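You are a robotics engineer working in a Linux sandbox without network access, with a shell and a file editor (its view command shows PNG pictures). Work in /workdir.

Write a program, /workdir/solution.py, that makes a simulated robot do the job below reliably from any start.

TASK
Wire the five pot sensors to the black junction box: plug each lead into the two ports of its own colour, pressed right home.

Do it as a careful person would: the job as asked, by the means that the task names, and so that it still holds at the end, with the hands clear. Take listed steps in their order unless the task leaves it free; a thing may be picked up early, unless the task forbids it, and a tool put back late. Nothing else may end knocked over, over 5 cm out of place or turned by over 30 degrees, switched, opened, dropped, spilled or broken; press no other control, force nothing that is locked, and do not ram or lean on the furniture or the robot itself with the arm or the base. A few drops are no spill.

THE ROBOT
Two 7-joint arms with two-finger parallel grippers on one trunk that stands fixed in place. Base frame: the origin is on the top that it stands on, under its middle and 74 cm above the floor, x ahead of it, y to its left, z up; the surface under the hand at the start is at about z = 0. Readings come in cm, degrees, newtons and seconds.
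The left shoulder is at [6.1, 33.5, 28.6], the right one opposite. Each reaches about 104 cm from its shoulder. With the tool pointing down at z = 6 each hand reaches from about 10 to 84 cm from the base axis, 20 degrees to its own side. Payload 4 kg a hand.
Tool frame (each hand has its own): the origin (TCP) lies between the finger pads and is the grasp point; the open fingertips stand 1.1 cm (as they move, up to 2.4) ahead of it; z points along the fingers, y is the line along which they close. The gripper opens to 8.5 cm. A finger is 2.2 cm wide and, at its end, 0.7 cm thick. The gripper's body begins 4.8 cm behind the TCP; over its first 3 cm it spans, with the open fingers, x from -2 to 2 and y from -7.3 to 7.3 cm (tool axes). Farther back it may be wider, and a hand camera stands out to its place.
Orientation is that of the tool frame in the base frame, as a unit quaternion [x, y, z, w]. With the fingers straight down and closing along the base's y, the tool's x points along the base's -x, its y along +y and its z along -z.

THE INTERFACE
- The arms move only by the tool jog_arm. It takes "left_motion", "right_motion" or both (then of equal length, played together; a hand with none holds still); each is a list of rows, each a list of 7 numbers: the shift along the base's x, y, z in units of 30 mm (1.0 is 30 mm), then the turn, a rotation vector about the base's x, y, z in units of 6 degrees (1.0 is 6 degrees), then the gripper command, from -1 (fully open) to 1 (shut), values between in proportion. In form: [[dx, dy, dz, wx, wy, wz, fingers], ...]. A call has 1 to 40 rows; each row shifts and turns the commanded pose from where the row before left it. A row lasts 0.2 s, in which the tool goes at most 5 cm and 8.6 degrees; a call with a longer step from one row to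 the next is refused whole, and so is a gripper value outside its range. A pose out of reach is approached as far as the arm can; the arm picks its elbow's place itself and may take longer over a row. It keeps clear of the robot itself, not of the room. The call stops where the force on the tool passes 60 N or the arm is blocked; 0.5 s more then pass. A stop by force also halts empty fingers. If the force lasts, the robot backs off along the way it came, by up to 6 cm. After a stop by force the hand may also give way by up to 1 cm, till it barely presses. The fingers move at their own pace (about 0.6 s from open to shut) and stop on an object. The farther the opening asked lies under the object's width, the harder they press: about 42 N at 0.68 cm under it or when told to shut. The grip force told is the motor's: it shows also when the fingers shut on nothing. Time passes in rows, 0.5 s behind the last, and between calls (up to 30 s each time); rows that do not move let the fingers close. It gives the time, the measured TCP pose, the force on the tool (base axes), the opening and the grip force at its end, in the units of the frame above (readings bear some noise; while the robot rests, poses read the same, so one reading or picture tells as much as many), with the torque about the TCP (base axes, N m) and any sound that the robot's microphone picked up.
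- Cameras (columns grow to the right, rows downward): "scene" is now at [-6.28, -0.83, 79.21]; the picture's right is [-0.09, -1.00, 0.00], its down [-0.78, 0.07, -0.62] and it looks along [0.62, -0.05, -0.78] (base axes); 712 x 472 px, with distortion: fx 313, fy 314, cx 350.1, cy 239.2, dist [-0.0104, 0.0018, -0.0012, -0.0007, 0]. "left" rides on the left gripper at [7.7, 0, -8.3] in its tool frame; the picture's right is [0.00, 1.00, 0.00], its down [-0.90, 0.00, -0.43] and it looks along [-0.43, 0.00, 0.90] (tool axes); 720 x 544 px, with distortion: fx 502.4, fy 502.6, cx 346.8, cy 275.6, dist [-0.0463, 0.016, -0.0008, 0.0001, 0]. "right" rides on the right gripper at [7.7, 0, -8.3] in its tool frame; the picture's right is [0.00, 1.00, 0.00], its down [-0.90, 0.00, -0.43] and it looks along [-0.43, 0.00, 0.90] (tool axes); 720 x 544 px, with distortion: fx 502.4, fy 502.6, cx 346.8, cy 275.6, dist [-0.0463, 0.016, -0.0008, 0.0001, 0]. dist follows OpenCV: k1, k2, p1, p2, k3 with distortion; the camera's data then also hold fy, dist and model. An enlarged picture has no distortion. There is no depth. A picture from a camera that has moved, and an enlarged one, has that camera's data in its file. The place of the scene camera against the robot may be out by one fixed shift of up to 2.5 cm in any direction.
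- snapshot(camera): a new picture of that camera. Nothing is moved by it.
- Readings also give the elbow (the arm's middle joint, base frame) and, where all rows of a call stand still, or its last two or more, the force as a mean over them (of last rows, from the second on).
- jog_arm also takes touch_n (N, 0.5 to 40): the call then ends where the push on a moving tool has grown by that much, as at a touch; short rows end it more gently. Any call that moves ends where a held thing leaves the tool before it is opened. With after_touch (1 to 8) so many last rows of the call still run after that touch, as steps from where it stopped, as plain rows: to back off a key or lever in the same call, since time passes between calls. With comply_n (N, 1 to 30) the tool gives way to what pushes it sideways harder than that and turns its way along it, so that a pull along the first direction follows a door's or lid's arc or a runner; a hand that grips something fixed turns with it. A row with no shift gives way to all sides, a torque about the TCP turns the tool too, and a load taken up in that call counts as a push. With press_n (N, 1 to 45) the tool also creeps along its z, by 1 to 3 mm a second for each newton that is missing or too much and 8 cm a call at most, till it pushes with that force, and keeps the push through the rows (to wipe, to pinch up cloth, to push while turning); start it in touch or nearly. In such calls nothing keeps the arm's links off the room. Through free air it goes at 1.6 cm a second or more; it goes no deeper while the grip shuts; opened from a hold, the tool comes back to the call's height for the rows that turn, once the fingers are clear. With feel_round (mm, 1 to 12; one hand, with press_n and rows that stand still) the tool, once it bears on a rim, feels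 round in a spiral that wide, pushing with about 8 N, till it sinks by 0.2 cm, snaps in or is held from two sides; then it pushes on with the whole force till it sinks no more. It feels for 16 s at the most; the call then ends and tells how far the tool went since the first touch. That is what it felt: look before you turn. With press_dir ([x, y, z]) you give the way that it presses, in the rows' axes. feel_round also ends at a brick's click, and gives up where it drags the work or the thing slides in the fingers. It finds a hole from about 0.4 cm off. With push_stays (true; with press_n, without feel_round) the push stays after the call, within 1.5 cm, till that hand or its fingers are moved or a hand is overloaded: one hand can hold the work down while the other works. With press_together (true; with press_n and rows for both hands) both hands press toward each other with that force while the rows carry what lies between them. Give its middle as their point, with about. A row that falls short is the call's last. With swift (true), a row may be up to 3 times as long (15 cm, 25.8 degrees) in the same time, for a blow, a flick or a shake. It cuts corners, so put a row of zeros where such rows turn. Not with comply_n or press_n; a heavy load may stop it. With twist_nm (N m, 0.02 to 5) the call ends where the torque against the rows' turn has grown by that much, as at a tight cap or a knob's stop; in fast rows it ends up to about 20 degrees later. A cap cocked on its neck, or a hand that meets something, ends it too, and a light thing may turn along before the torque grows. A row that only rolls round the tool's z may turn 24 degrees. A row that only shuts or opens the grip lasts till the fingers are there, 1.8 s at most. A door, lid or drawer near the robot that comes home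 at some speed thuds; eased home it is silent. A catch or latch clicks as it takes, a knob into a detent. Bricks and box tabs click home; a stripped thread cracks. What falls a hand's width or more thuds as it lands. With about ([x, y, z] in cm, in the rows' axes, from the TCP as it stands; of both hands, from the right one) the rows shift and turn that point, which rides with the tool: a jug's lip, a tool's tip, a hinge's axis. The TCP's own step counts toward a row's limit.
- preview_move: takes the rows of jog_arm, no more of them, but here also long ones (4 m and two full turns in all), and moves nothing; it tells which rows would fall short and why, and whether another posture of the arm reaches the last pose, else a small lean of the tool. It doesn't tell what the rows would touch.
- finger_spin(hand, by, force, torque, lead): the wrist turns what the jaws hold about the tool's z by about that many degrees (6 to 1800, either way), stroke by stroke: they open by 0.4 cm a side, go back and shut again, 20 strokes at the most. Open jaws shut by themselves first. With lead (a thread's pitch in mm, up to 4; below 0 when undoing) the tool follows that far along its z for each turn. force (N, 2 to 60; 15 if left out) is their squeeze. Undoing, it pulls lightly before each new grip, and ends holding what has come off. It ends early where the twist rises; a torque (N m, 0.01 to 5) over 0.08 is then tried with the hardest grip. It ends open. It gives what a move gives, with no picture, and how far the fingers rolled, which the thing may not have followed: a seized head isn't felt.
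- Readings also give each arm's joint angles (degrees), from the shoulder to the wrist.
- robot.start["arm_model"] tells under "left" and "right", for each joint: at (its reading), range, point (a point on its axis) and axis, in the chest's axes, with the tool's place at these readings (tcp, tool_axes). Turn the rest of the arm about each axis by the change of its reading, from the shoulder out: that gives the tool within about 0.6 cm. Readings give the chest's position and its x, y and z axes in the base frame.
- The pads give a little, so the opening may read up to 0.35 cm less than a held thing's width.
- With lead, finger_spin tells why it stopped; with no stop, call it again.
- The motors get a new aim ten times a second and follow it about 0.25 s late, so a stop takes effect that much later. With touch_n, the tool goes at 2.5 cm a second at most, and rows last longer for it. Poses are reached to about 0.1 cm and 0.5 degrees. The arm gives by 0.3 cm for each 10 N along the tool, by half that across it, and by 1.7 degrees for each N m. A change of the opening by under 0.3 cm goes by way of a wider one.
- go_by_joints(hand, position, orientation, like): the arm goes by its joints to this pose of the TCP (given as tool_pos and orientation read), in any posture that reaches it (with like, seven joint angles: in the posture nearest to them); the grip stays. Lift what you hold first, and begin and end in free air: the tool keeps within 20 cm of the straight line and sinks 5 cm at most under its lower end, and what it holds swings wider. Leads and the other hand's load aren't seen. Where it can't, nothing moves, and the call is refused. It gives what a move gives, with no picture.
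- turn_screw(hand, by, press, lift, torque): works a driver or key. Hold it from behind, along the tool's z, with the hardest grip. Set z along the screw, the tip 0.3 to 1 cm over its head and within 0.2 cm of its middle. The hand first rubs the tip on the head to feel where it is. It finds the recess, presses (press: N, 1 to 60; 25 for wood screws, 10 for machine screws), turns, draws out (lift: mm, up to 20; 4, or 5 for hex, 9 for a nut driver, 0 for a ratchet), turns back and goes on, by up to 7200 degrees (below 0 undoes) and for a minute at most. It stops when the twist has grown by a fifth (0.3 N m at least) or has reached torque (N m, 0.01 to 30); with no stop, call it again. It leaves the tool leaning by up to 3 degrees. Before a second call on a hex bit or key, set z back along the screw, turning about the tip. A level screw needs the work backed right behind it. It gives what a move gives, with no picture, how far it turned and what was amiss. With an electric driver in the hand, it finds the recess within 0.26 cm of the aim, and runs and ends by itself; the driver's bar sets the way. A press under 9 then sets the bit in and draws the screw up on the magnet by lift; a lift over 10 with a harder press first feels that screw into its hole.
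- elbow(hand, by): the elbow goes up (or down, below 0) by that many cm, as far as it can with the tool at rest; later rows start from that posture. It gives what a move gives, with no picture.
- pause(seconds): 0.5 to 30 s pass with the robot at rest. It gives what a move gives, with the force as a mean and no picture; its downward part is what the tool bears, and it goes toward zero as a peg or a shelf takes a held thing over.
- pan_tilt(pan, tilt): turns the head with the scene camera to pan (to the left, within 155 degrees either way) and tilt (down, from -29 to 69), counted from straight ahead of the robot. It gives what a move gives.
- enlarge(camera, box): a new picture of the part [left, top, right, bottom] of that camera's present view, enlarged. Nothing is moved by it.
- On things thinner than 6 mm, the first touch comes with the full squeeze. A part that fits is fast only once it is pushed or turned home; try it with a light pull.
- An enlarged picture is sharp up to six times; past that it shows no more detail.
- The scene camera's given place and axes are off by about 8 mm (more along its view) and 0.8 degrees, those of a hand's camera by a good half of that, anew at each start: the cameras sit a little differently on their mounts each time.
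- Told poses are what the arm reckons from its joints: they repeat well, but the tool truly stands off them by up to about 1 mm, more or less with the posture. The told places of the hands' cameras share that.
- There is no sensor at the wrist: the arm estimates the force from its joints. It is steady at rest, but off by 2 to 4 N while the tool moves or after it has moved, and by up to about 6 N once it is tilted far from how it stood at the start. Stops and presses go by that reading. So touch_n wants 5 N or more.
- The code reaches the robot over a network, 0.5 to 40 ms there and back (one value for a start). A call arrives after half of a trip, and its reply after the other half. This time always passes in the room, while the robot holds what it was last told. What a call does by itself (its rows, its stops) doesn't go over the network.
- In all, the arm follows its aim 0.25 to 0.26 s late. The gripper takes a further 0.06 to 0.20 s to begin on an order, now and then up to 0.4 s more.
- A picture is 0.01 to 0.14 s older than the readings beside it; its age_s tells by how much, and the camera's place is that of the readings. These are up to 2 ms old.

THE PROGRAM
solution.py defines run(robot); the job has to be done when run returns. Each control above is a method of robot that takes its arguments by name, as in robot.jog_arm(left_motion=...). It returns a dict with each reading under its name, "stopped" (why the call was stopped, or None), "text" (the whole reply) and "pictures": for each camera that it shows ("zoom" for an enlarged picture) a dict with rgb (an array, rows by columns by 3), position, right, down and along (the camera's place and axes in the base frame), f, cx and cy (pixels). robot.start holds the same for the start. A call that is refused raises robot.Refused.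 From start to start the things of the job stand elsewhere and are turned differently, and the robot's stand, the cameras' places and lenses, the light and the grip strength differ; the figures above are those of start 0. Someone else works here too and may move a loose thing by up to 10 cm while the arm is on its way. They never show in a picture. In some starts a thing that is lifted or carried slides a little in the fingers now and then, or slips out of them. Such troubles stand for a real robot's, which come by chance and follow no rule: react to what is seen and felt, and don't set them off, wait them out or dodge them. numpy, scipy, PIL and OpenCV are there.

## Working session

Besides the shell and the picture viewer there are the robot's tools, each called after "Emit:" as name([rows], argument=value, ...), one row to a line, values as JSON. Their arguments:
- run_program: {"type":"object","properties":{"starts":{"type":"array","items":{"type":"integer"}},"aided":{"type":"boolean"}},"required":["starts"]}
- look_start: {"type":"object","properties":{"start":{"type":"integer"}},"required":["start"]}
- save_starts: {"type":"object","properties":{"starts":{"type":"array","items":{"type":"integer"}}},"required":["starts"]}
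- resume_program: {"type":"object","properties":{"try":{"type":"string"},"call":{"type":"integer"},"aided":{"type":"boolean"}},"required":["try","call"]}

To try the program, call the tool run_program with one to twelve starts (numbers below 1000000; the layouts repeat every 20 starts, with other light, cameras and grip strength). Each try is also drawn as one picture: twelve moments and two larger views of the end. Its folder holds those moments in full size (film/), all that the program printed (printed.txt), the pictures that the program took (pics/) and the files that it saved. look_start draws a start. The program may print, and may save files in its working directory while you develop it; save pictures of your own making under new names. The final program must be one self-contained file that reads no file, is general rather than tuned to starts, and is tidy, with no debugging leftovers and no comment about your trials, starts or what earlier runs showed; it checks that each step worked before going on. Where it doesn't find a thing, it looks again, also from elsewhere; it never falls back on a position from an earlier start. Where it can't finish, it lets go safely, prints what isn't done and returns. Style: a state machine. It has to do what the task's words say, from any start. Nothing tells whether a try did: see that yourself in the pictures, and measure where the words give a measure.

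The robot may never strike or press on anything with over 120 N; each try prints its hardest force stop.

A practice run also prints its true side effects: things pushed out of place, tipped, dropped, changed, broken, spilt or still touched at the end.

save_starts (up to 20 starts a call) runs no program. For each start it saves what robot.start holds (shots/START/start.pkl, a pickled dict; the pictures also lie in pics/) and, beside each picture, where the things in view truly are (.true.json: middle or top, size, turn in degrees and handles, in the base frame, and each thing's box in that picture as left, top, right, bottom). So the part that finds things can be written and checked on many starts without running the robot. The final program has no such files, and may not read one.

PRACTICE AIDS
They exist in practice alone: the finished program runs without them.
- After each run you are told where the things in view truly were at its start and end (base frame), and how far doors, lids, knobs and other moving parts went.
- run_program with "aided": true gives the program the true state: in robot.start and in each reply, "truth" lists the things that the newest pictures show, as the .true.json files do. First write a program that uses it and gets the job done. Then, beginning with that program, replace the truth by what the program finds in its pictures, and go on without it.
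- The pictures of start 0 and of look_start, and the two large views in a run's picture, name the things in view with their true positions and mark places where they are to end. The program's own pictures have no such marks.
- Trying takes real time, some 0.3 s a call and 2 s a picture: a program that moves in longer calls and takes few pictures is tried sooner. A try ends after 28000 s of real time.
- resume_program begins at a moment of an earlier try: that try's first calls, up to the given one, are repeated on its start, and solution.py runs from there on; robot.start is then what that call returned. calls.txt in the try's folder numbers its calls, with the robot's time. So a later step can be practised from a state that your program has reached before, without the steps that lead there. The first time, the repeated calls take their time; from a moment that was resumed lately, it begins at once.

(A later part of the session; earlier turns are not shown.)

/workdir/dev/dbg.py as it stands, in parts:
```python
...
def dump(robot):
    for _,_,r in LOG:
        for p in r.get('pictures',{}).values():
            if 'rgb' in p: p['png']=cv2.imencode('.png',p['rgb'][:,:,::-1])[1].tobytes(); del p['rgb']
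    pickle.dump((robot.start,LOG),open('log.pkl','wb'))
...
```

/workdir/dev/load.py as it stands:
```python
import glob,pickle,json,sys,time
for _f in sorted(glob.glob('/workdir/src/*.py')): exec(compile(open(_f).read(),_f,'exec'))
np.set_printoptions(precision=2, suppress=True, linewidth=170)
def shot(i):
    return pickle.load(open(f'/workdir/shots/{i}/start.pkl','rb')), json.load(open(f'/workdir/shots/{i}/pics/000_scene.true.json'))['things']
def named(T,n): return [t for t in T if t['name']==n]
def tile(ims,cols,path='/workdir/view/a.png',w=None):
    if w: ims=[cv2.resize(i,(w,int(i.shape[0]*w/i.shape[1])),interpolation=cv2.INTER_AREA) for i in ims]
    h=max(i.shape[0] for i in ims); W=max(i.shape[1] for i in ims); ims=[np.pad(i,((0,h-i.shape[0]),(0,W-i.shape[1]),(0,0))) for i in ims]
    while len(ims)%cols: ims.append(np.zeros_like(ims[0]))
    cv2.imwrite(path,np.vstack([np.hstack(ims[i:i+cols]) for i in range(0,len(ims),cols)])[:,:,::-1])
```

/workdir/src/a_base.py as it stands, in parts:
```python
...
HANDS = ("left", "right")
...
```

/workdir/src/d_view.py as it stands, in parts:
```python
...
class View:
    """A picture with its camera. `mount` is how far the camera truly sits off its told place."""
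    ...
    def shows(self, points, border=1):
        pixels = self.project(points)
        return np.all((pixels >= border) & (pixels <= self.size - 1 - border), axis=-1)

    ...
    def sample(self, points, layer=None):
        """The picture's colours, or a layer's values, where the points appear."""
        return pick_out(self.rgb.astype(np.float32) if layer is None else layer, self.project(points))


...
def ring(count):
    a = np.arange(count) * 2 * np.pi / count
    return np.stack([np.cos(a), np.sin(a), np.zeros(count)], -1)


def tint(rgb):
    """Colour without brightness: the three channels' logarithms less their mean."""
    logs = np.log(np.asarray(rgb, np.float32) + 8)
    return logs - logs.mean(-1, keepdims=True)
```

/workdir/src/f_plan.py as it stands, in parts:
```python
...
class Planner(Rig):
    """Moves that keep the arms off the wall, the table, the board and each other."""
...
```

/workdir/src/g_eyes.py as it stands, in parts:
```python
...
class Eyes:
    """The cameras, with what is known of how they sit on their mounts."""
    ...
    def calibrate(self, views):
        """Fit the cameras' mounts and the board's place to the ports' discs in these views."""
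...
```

```bash
cd /workdir; ls runs/010_start40/pics | grep png | tr '\n' ' '; grep -h -E "EDGE|^T[01]|unseen" runs/011*/dbg.txt | tr '\n' ';'; cat >> dev/load.py <<'EOF'
def runlog(d):
    """-> start, [(n,control,args,reply)], {n:(camera,picture)}"""
    s,L=pickle.load(open(glob.glob(f'/workdir/runs/{d}')[0]+'/log.pkl','rb')); P={}
    for n,(c,k,r) in enumerate(L,1):
        for p in r.get('pictures',{}).values():
            if 'png' in p: p['rgb']=cv2.imdecode(np.frombuffer(p['png'],np.uint8),1)[:,:,::-1].copy(); P[n]=(k.get('camera'),p)
    return s,[(n,)+x for n,x in enumerate(L,1)],P
def label(im,t):
    im=np.ascontiguousarray(im); cv2.putText(im,str(t),(4,22),0,.8,(255,255,0),2); return im
EOF
cd dev; python -c "
from load import *
ims=[]
for d in sorted(glob.glob('../runs/01[01]_*'))[:8]:
    s,L,P=runlog(d[8:]); K=[n for n in P if n>8]
    z=[n for n in K if 'dist' not in P[n][1]]
    for n in (10,21,z[1],z[2],z[4]): ims.append(label(P[n][1]['rgb'],d[-2:]+' %d'%n))
tile(ims,5,w=340)"
```

```text
000_left.png 000_right.png 000_scene.png 005_left.png 008_left.png 010_left.png 013_left.png 015_left.png 018_right.png 020_right.png 023_right.png 024_scene.png 027_right.png 029_right.png 032_right.png 033_zoom.png 036_right.png 037_zoom.png 039_right.png 040_zoom.png 042_left.png 043_zoom.png 046_left.png 047_zoom.png T0 1798029166.5991142;EDGE -55.75 (np.float64(-58.25), np.float64(0.483338842789332));T1 1798029293.8068204;T0 1798029164.5435143;EDGE -50.0 (np.float64(-53.25), np.float64(0.47252749900023144));T1 1798029292.3875556;T0 1798029203.0675008;EDGE -50.25 (np.float64(-53.25), np.float64(0.4388613601525624));T1 1798029329.830424;T0 1798029166.973134;EDGE -51.0 (np.float64(-66.75), np.float64(0.7292926013469696));T1 1798029300.76075;T0 1798029163.3041677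;EDGE -66.25 (np.float64(-63.0), np.float64(0.4472473065058391));T1 1798029292.9021125;T0 1798029203.5042088;EDGE -48.25 (np.float64(-48.25), np.float64(0.44681700070699054));T1 1798029322.8575878;T0 1798029203.4838228;EDGE -59.5 (np.float64(-58.0), np.float64(0.4576879541079203));T1 1798029327.5887232;T0 1798029196.9068098;EDGE -47.75 (np.float64(-48.0), np.float64(0.4882752448320388));T1 1798029324.3601022;
```

View /workdir/view/a.png

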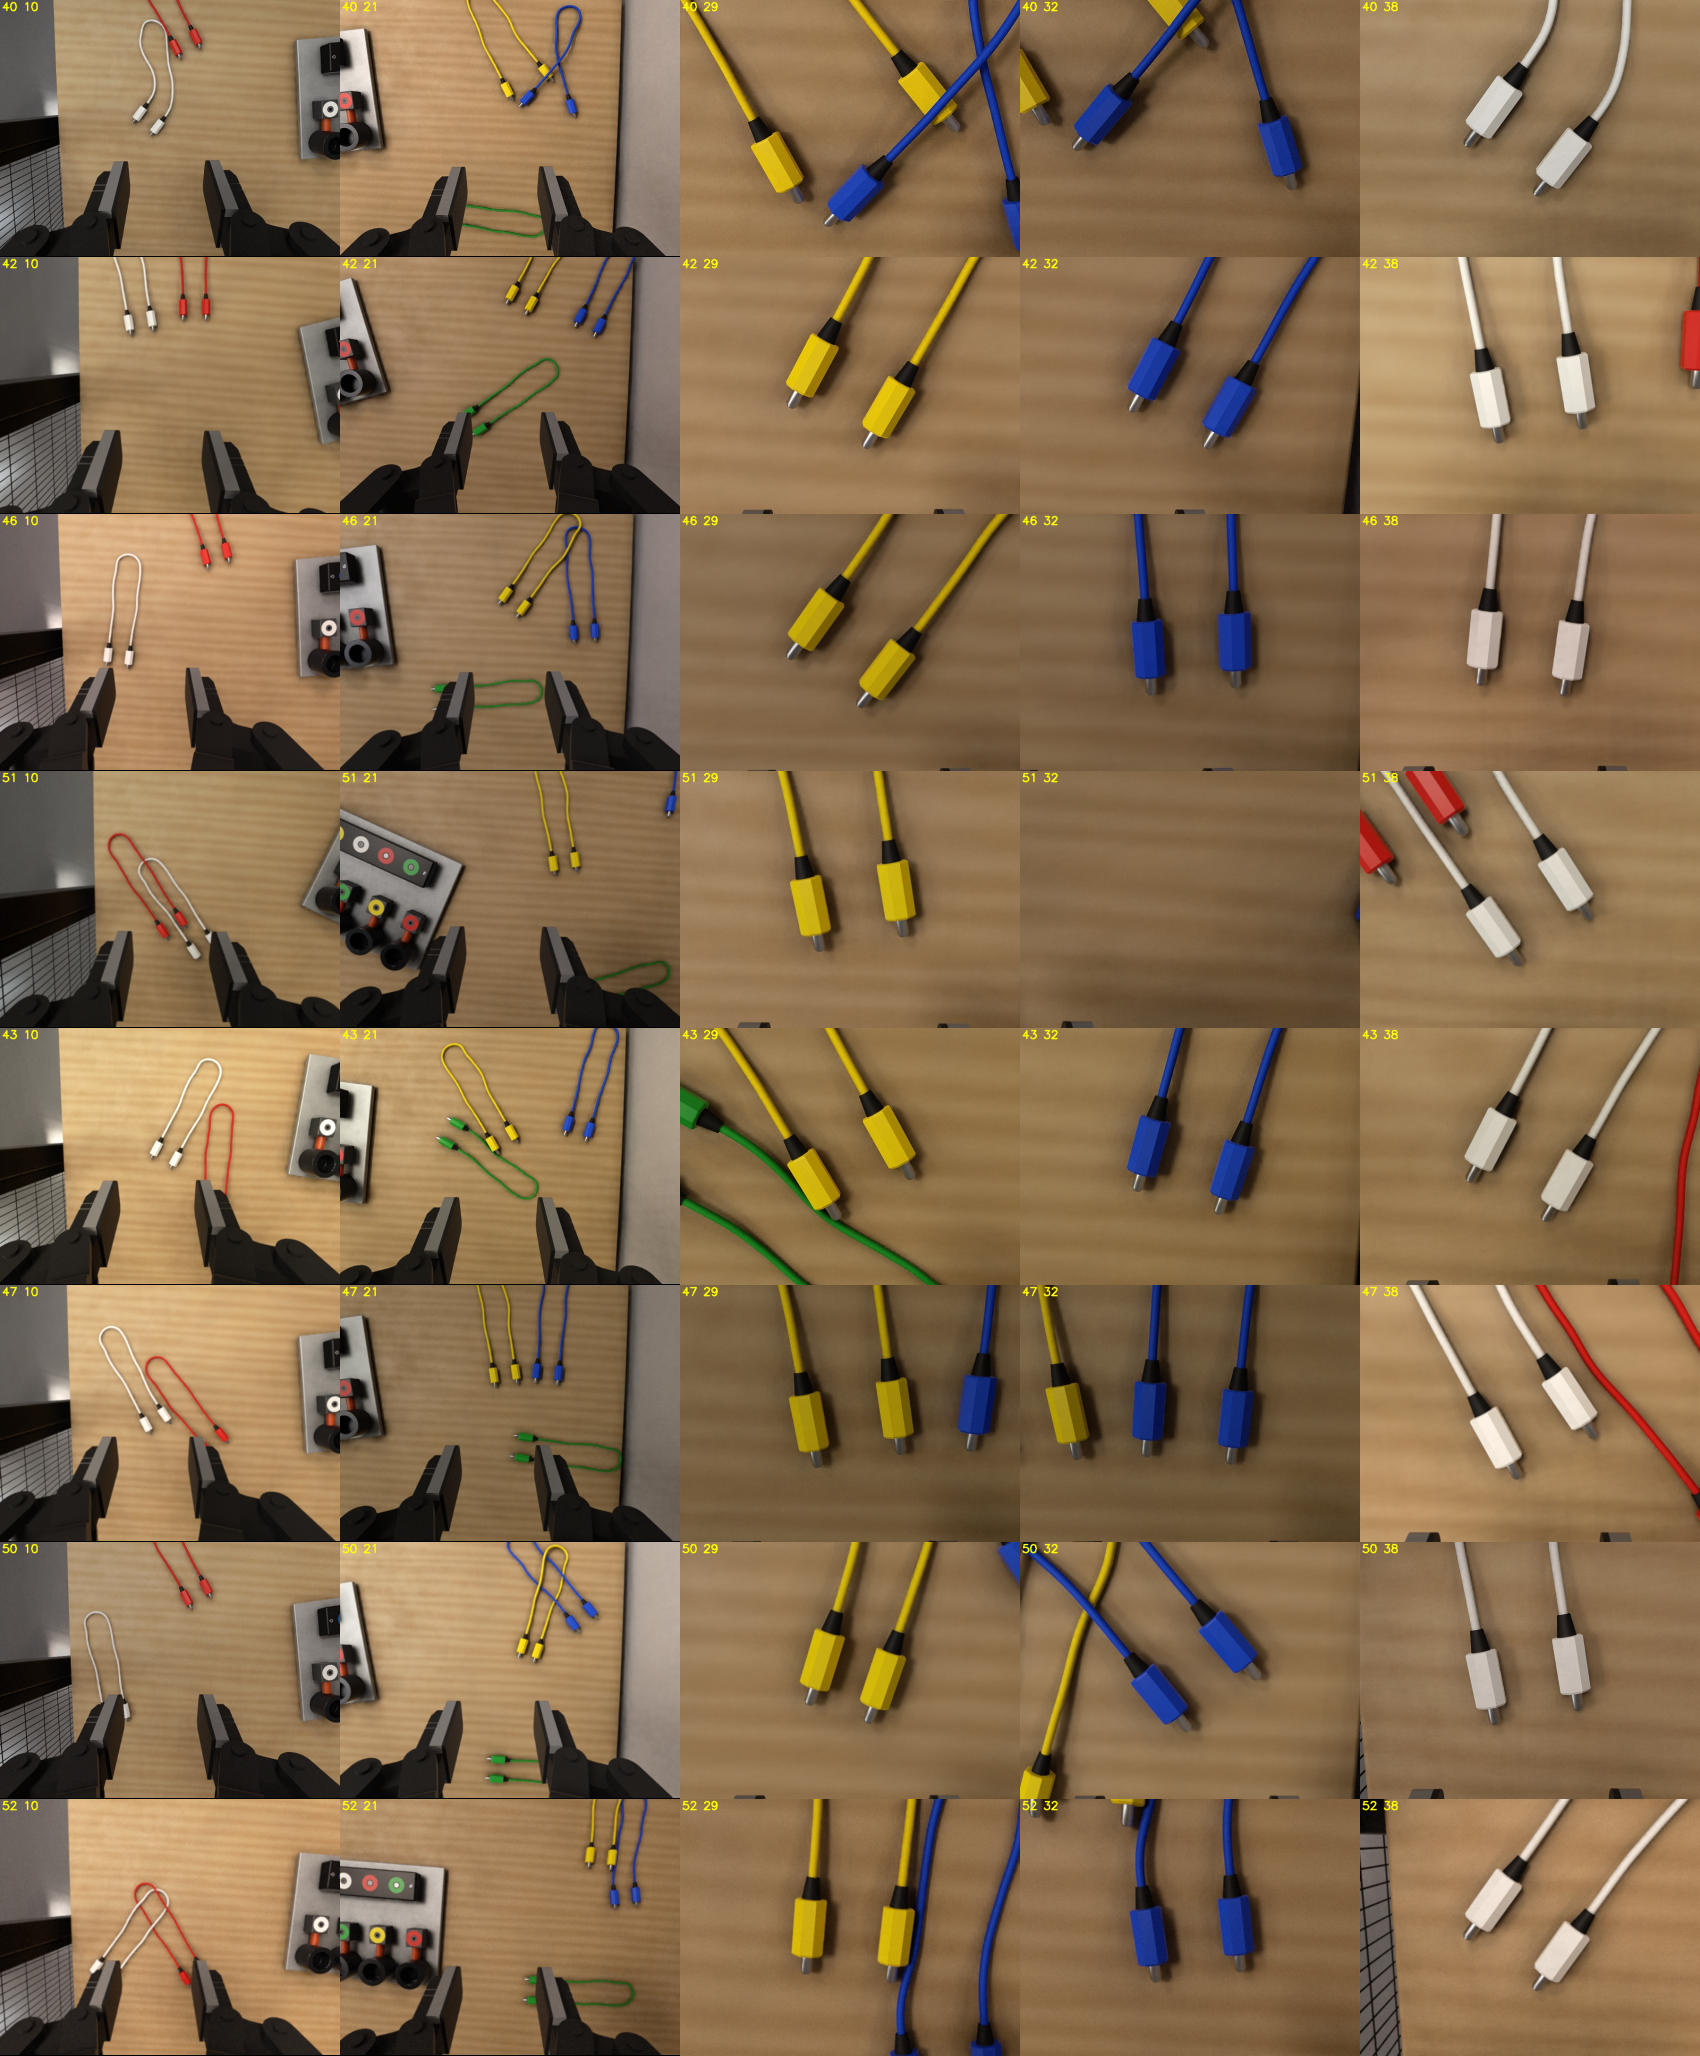

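```bash
cd /workdir/dev; cat > t4.py <<'EOF'
from load import *
import re
from fake import Fake
class R: pass
out={}
for d in sorted(glob.glob('../runs/01[01]_*')):
    s,L,P=runlog(d[8:]); r=R(); r.start=s; g=Planner(r); e=Eyes(g)
    V=[View(P[n][1],P[n][0],np.zeros(6)) for n in (4,6,8,14,16,18)]
    t=time.time(); B,V,seen,good,rms=e.calibrate(V)
    T={}
    for _,_,_,rr in L:
        for x in rr.get('truth',[]): T.setdefault(x['name'],{})[str(x['centre'])]=x
    out[d[8:]]=(e.mounts,(B.origin[0],B.origin[1],B.yaw),{k:list(v.values()) for k,v in T.items()})
    if len(out)>6: continue
    print(d,rms,time.time()-t)
    for h in HANDS:
        cols=np.median([np.median(v.sample(B.ports[:,None]+.95*ring(24)),1) for v in V if v.camera==h],0)
        w=tint(cols[[4,7]]).mean(0)
        print(' ',h,'white',cols[4],'discs R Y G B',*[tint(cols[i])-w for i in (0,1,2,3)],'|',*[tint(cols[i])-w for i in (6,8,5,9)])
        for n in P:
            if P[n][0]==h and 'dist' not in P[n][1]:
                v=View(P[n][1],h,e.mounts[h]); wood=np.median(v.rgb.reshape(-1,3),0)
                for c in ('red','yellow','green','blue','white'):
                    for x in list(T.get(c+' plug',{}).values())[:1]:
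                        if v.shows(np.array(x['centre']),60):
                            px=v.sample(np.array(x['centre'])+.4*ring(12)); print('     ',c,np.median(px,0),np.median(tint(px),0)-w,'wood',wood,tint(wood)-w)
pickle.dump(out,open('cal.pkl','wb'))
EOF
python t4.py
```

```text
../runs/010_start40 0.5767248496914686 2.1168465614318848
  left white [46.68 43.75 40.63] discs R Y G B [ 0.57 -0.23 -0.34] [ 0.84  0.76 -1.59] [-0.49  0.7  -0.21] [-0.61 -0.11  0.73] | [ 0.93 -0.41 -0.52] [ 0.38  0.32 -0.7 ] [-0.5   0.72 -0.22] [-0.34 -0.13  0.47]
      red [148.1   47.05  42.95] [ 0.72 -0.34 -0.38] wood [124.  99.  70.] [ 0.21  0.03 -0.24]
      white [205.57 203.05 196.01] [-0.02  0.    0.02] wood [149. 122.  86.] [ 0.2   0.04 -0.24]
  right white [254.3  250.18 238.64] discs R Y G B [ 0.07 -0.01 -0.06] [ 0.8   0.69 -1.5 ] [-0.36  0.58 -0.22] [-0.36 -0.14  0.5 ] | [ 1.03 -0.44 -0.58] [ 0.47  0.38 -0.85] [-0.48  0.73 -0.24] [-0.34 -0.14  0.49]
      green [ 31.4  121.73  36.8 ] [-0.48  0.75 -0.28] wood [139. 109.  74.] [ 0.24  0.04 -0.27]
      yellow [217.76 182.03  13.39] [ 0.81  0.67 -1.48] wood [145. 113.  77.] [ 0.24  0.04 -0.27]
      blue [ 27.47  55.21 146.97] [-0.72 -0.11  0.84] wood [125.  97.  66.] [ 0.24  0.03 -0.27]
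../runs/010_start42 0.49689165614074715 2.6771399974823
  left white [226.77 222.24 209.49] discs R Y G B [ 1.17 -0.5  -0.67] [ 0.84  0.73 -1.57] [-0.44  0.67 -0.23] [-0.58 -0.13  0.72] | [ 0.97 -0.43 -0.54] [ 0.4   0.32 -0.72] [-0.47  0.71 -0.24] [-0.36 -0.14  0.5 ]
      red [204.91  45.44  36.79] [ 0.94 -0.41 -0.53] wood [171. 136.  95.] [ 0.22  0.03 -0.25]
      white [234.18 229.66 216.62] [-0. -0.  0.] wood [173. 139.  98.] [ 0.22  0.03 -0.24]
  right white [232.19 223.24 216.72] discs R Y G B [ 1.16 -0.49 -0.67] [ 0.77  0.67 -1.44] [-0.36  0.58 -0.22] [-0.38 -0.15  0.53] | [ 1.02 -0.45 -0.57] [ 0.43  0.35 -0.78] [-0.49  0.73 -0.25] [-0.34 -0.15  0.5 ]
      green [ 33.35 117.86  38.52] [-0.44  0.69 -0.26] wood [132. 105.  73.] [ 0.22  0.04 -0.26]
      yellow [220.09 186.09  11.43] [ 0.84  0.73 -1.58] wood [156. 122.  84.] [ 0.23  0.04 -0.28]
      blue [ 33.48  64.12 169.14] [-0.7  -0.11  0.82] wood [133. 103.  73.] [ 0.23  0.03 -0.26]
../runs/010_start46 0.5049525310810938 1.939375877380371
  left white [228.92 210.56 201.08] discs R Y G B [ 0.88 -0.43 -0.45] [ 0.85  0.75 -1.6 ] [-0.5   0.72 -0.21] [-0.61 -0.11  0.72] | [ 0.97 -0.43 -0.54] [ 0.4   0.32 -0.72] [-0.48  0.7  -0.23] [-0.34 -0.12  0.45]
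      red [182.36  40.64  35.59] [ 0.87 -0.4  -0.47] wood [148. 110.  77.] [ 0.23  0.03 -0.25]
      white [208.05 192.18 183.03] [-0.  0.  0.] wood [144. 109.  76.] [ 0.22  0.03 -0.25]
  right white [228.91 223.13 220.56] discs R Y G B [ 0.17 -0.04 -0.13] [ 0.59  0.49 -1.07] [-0.41  0.62 -0.21] [-0.42 -0.14  0.56] | [ 1.02 -0.45 -0.57] [ 0.48  0.39 -0.86] [-0.49  0.72 -0.22] [-0.36 -0.14  0.5 ]
      green [ 24.64 103.36  32.23] [-0.5   0.75 -0.26] wood [115.  93.  65.] [ 0.22  0.05 -0.27]
      yellow [186.55 158.33   9.03] [ 0.85  0.71 -1.56] wood [128. 101.  69.] [ 0.24  0.05 -0.29]
      blue [ 22.66  49.9  147.63] [-0.77 -0.11  0.89] wood [115.  89.  63.] [ 0.24  0.03 -0.27]
../runs/010_start51 0.6321161683757842 2.2471351623535156
  left white [223.57 216.84 202.84] discs R Y G B [ 1.15 -0.46 -0.68] [ 0.88  0.79 -1.66] [-0.43  0.65 -0.22] [-0.45 -0.14  0.59] | [ 1.07 -0.45 -0.61] [ 0.56  0.48 -1.04] [-0.52  0.75 -0.24] [-0.44 -0.13  0.57]
      red [189.71  56.52  48.88] [ 0.75 -0.34 -0.41] wood [153. 121.  83.] [ 0.22  0.03 -0.25]
      white [216.97 210.76 197.52] [-0.  0.  0.] wood [152. 122.  84.] [ 0.21  0.03 -0.25]
  right white [228.33 220.99 214.17] discs R Y G B [ 0.22 -0.02 -0.2 ] [ 0.75  0.65 -1.4 ] [-0.36  0.58 -0.21] [-0.39 -0.14  0.53] | [ 1.09 -0.47 -0.62] [ 0.58  0.49 -1.07] [-0.5   0.73 -0.23] [-0.4  -0.14  0.54]
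      green [ 22.28 107.56  28.98] [-0.55  0.81 -0.28] wood [120.  97.  66.] [ 0.22  0.05 -0.27]
      yellow [204.37 176.9   13.42] [ 0.78  0.68 -1.45] wood [147. 117.  80.] [ 0.23  0.05 -0.28]
../runs/011_start43 0.25931030242731945 2.653430938720703
  left white [254.54 246.65 226.73] discs R Y G B [ 0.4  -0.11 -0.28] [ 0.81  0.72 -1.53] [-0.35  0.58 -0.23] [-0.42 -0.11  0.53] | [ 0.99 -0.4  -0.58] [ 0.43  0.34 -0.76] [-0.45  0.73 -0.28] [-0.33 -0.13  0.47]
      red [204.    43.26  32.01] [ 0.97 -0.4  -0.57] wood [166. 130.  85.] [ 0.24  0.04 -0.28]
      white [202.73 195.71 179.05] [ 0.  0. -0.] wood [146. 115.  75.] [ 0.23  0.04 -0.27]
  right white [247.23 240.97 222.4 ] discs R Y G B [ 0.04  0.   -0.04] [ 0.79  0.7  -1.49] [-0.33  0.56 -0.23] [-0.35 -0.14  0.48] | [ 1.05 -0.43 -0.62] [ 0.49  0.4  -0.89] [-0.47  0.74 -0.27] [-0.36 -0.13  0.49]
      green [ 39.64 124.73  41.14] [-0.4   0.65 -0.27] wood [141. 114.  72.] [ 0.23  0.06 -0.29]
      yellow [208.71 179.13   9.08] [ 0.85  0.73 -1.58] wood [141. 112.  68.] [ 0.25  0.06 -0.32]
      blue [ 24.91  54.74 145.81] [-0.79 -0.09  0.89] wood [134. 106.  68.] [ 0.24  0.04 -0.28]
../runs/011_start47 0.4313106226522025 2.417752265930176
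  left white [110.32 103.17  94.23] discs R Y G B [ 0.49 -0.24 -0.25] [ 0.82  0.73 -1.55] [-0.45  0.67 -0.23] [-0.54 -0.13  0.67] | [ 0.96 -0.41 -0.55] [ 0.42  0.34 -0.76] [-0.48  0.72 -0.23] [-0.38 -0.13  0.51]
      red [198.21  47.5   38.67] [ 0.88 -0.39 -0.49] wood [160. 124.  84.] [ 0.22  0.03 -0.26]
      white [244.96 233.96 219.84] [-0.01  0.    0.01] wood [168. 132.  90.] [ 0.21  0.04 -0.25]
  right white [200.61 196.73 187.45] discs R Y G B [ 0.09  0.   -0.09] [ 0.79  0.69 -1.47] [-0.36  0.59 -0.23] [-0.38 -0.14  0.52] | [ 1.05 -0.44 -0.61] [ 0.48  0.4  -0.87] [-0.5   0.76 -0.26] [-0.35 -0.14  0.49]
      green [21.21 88.   24.68] [-0.47  0.74 -0.29] wood [99. 79. 52.] [ 0.23  0.05 -0.28]
      yellow [162.08 138.96   8.43] [ 0.81  0.69 -1.5 ] wood [109.  87.  56.] [ 0.24  0.05 -0.3 ]
      yellow [146.41 122.88  14.85] [ 0.68  0.53 -1.21] wood [105.  83.  55.] [ 0.24  0.04 -0.28]
      blue [ 17.87  41.77 120.75] [-0.82 -0.09  0.9 ] wood [105.  83.  55.] [ 0.24  0.04 -0.28]
```

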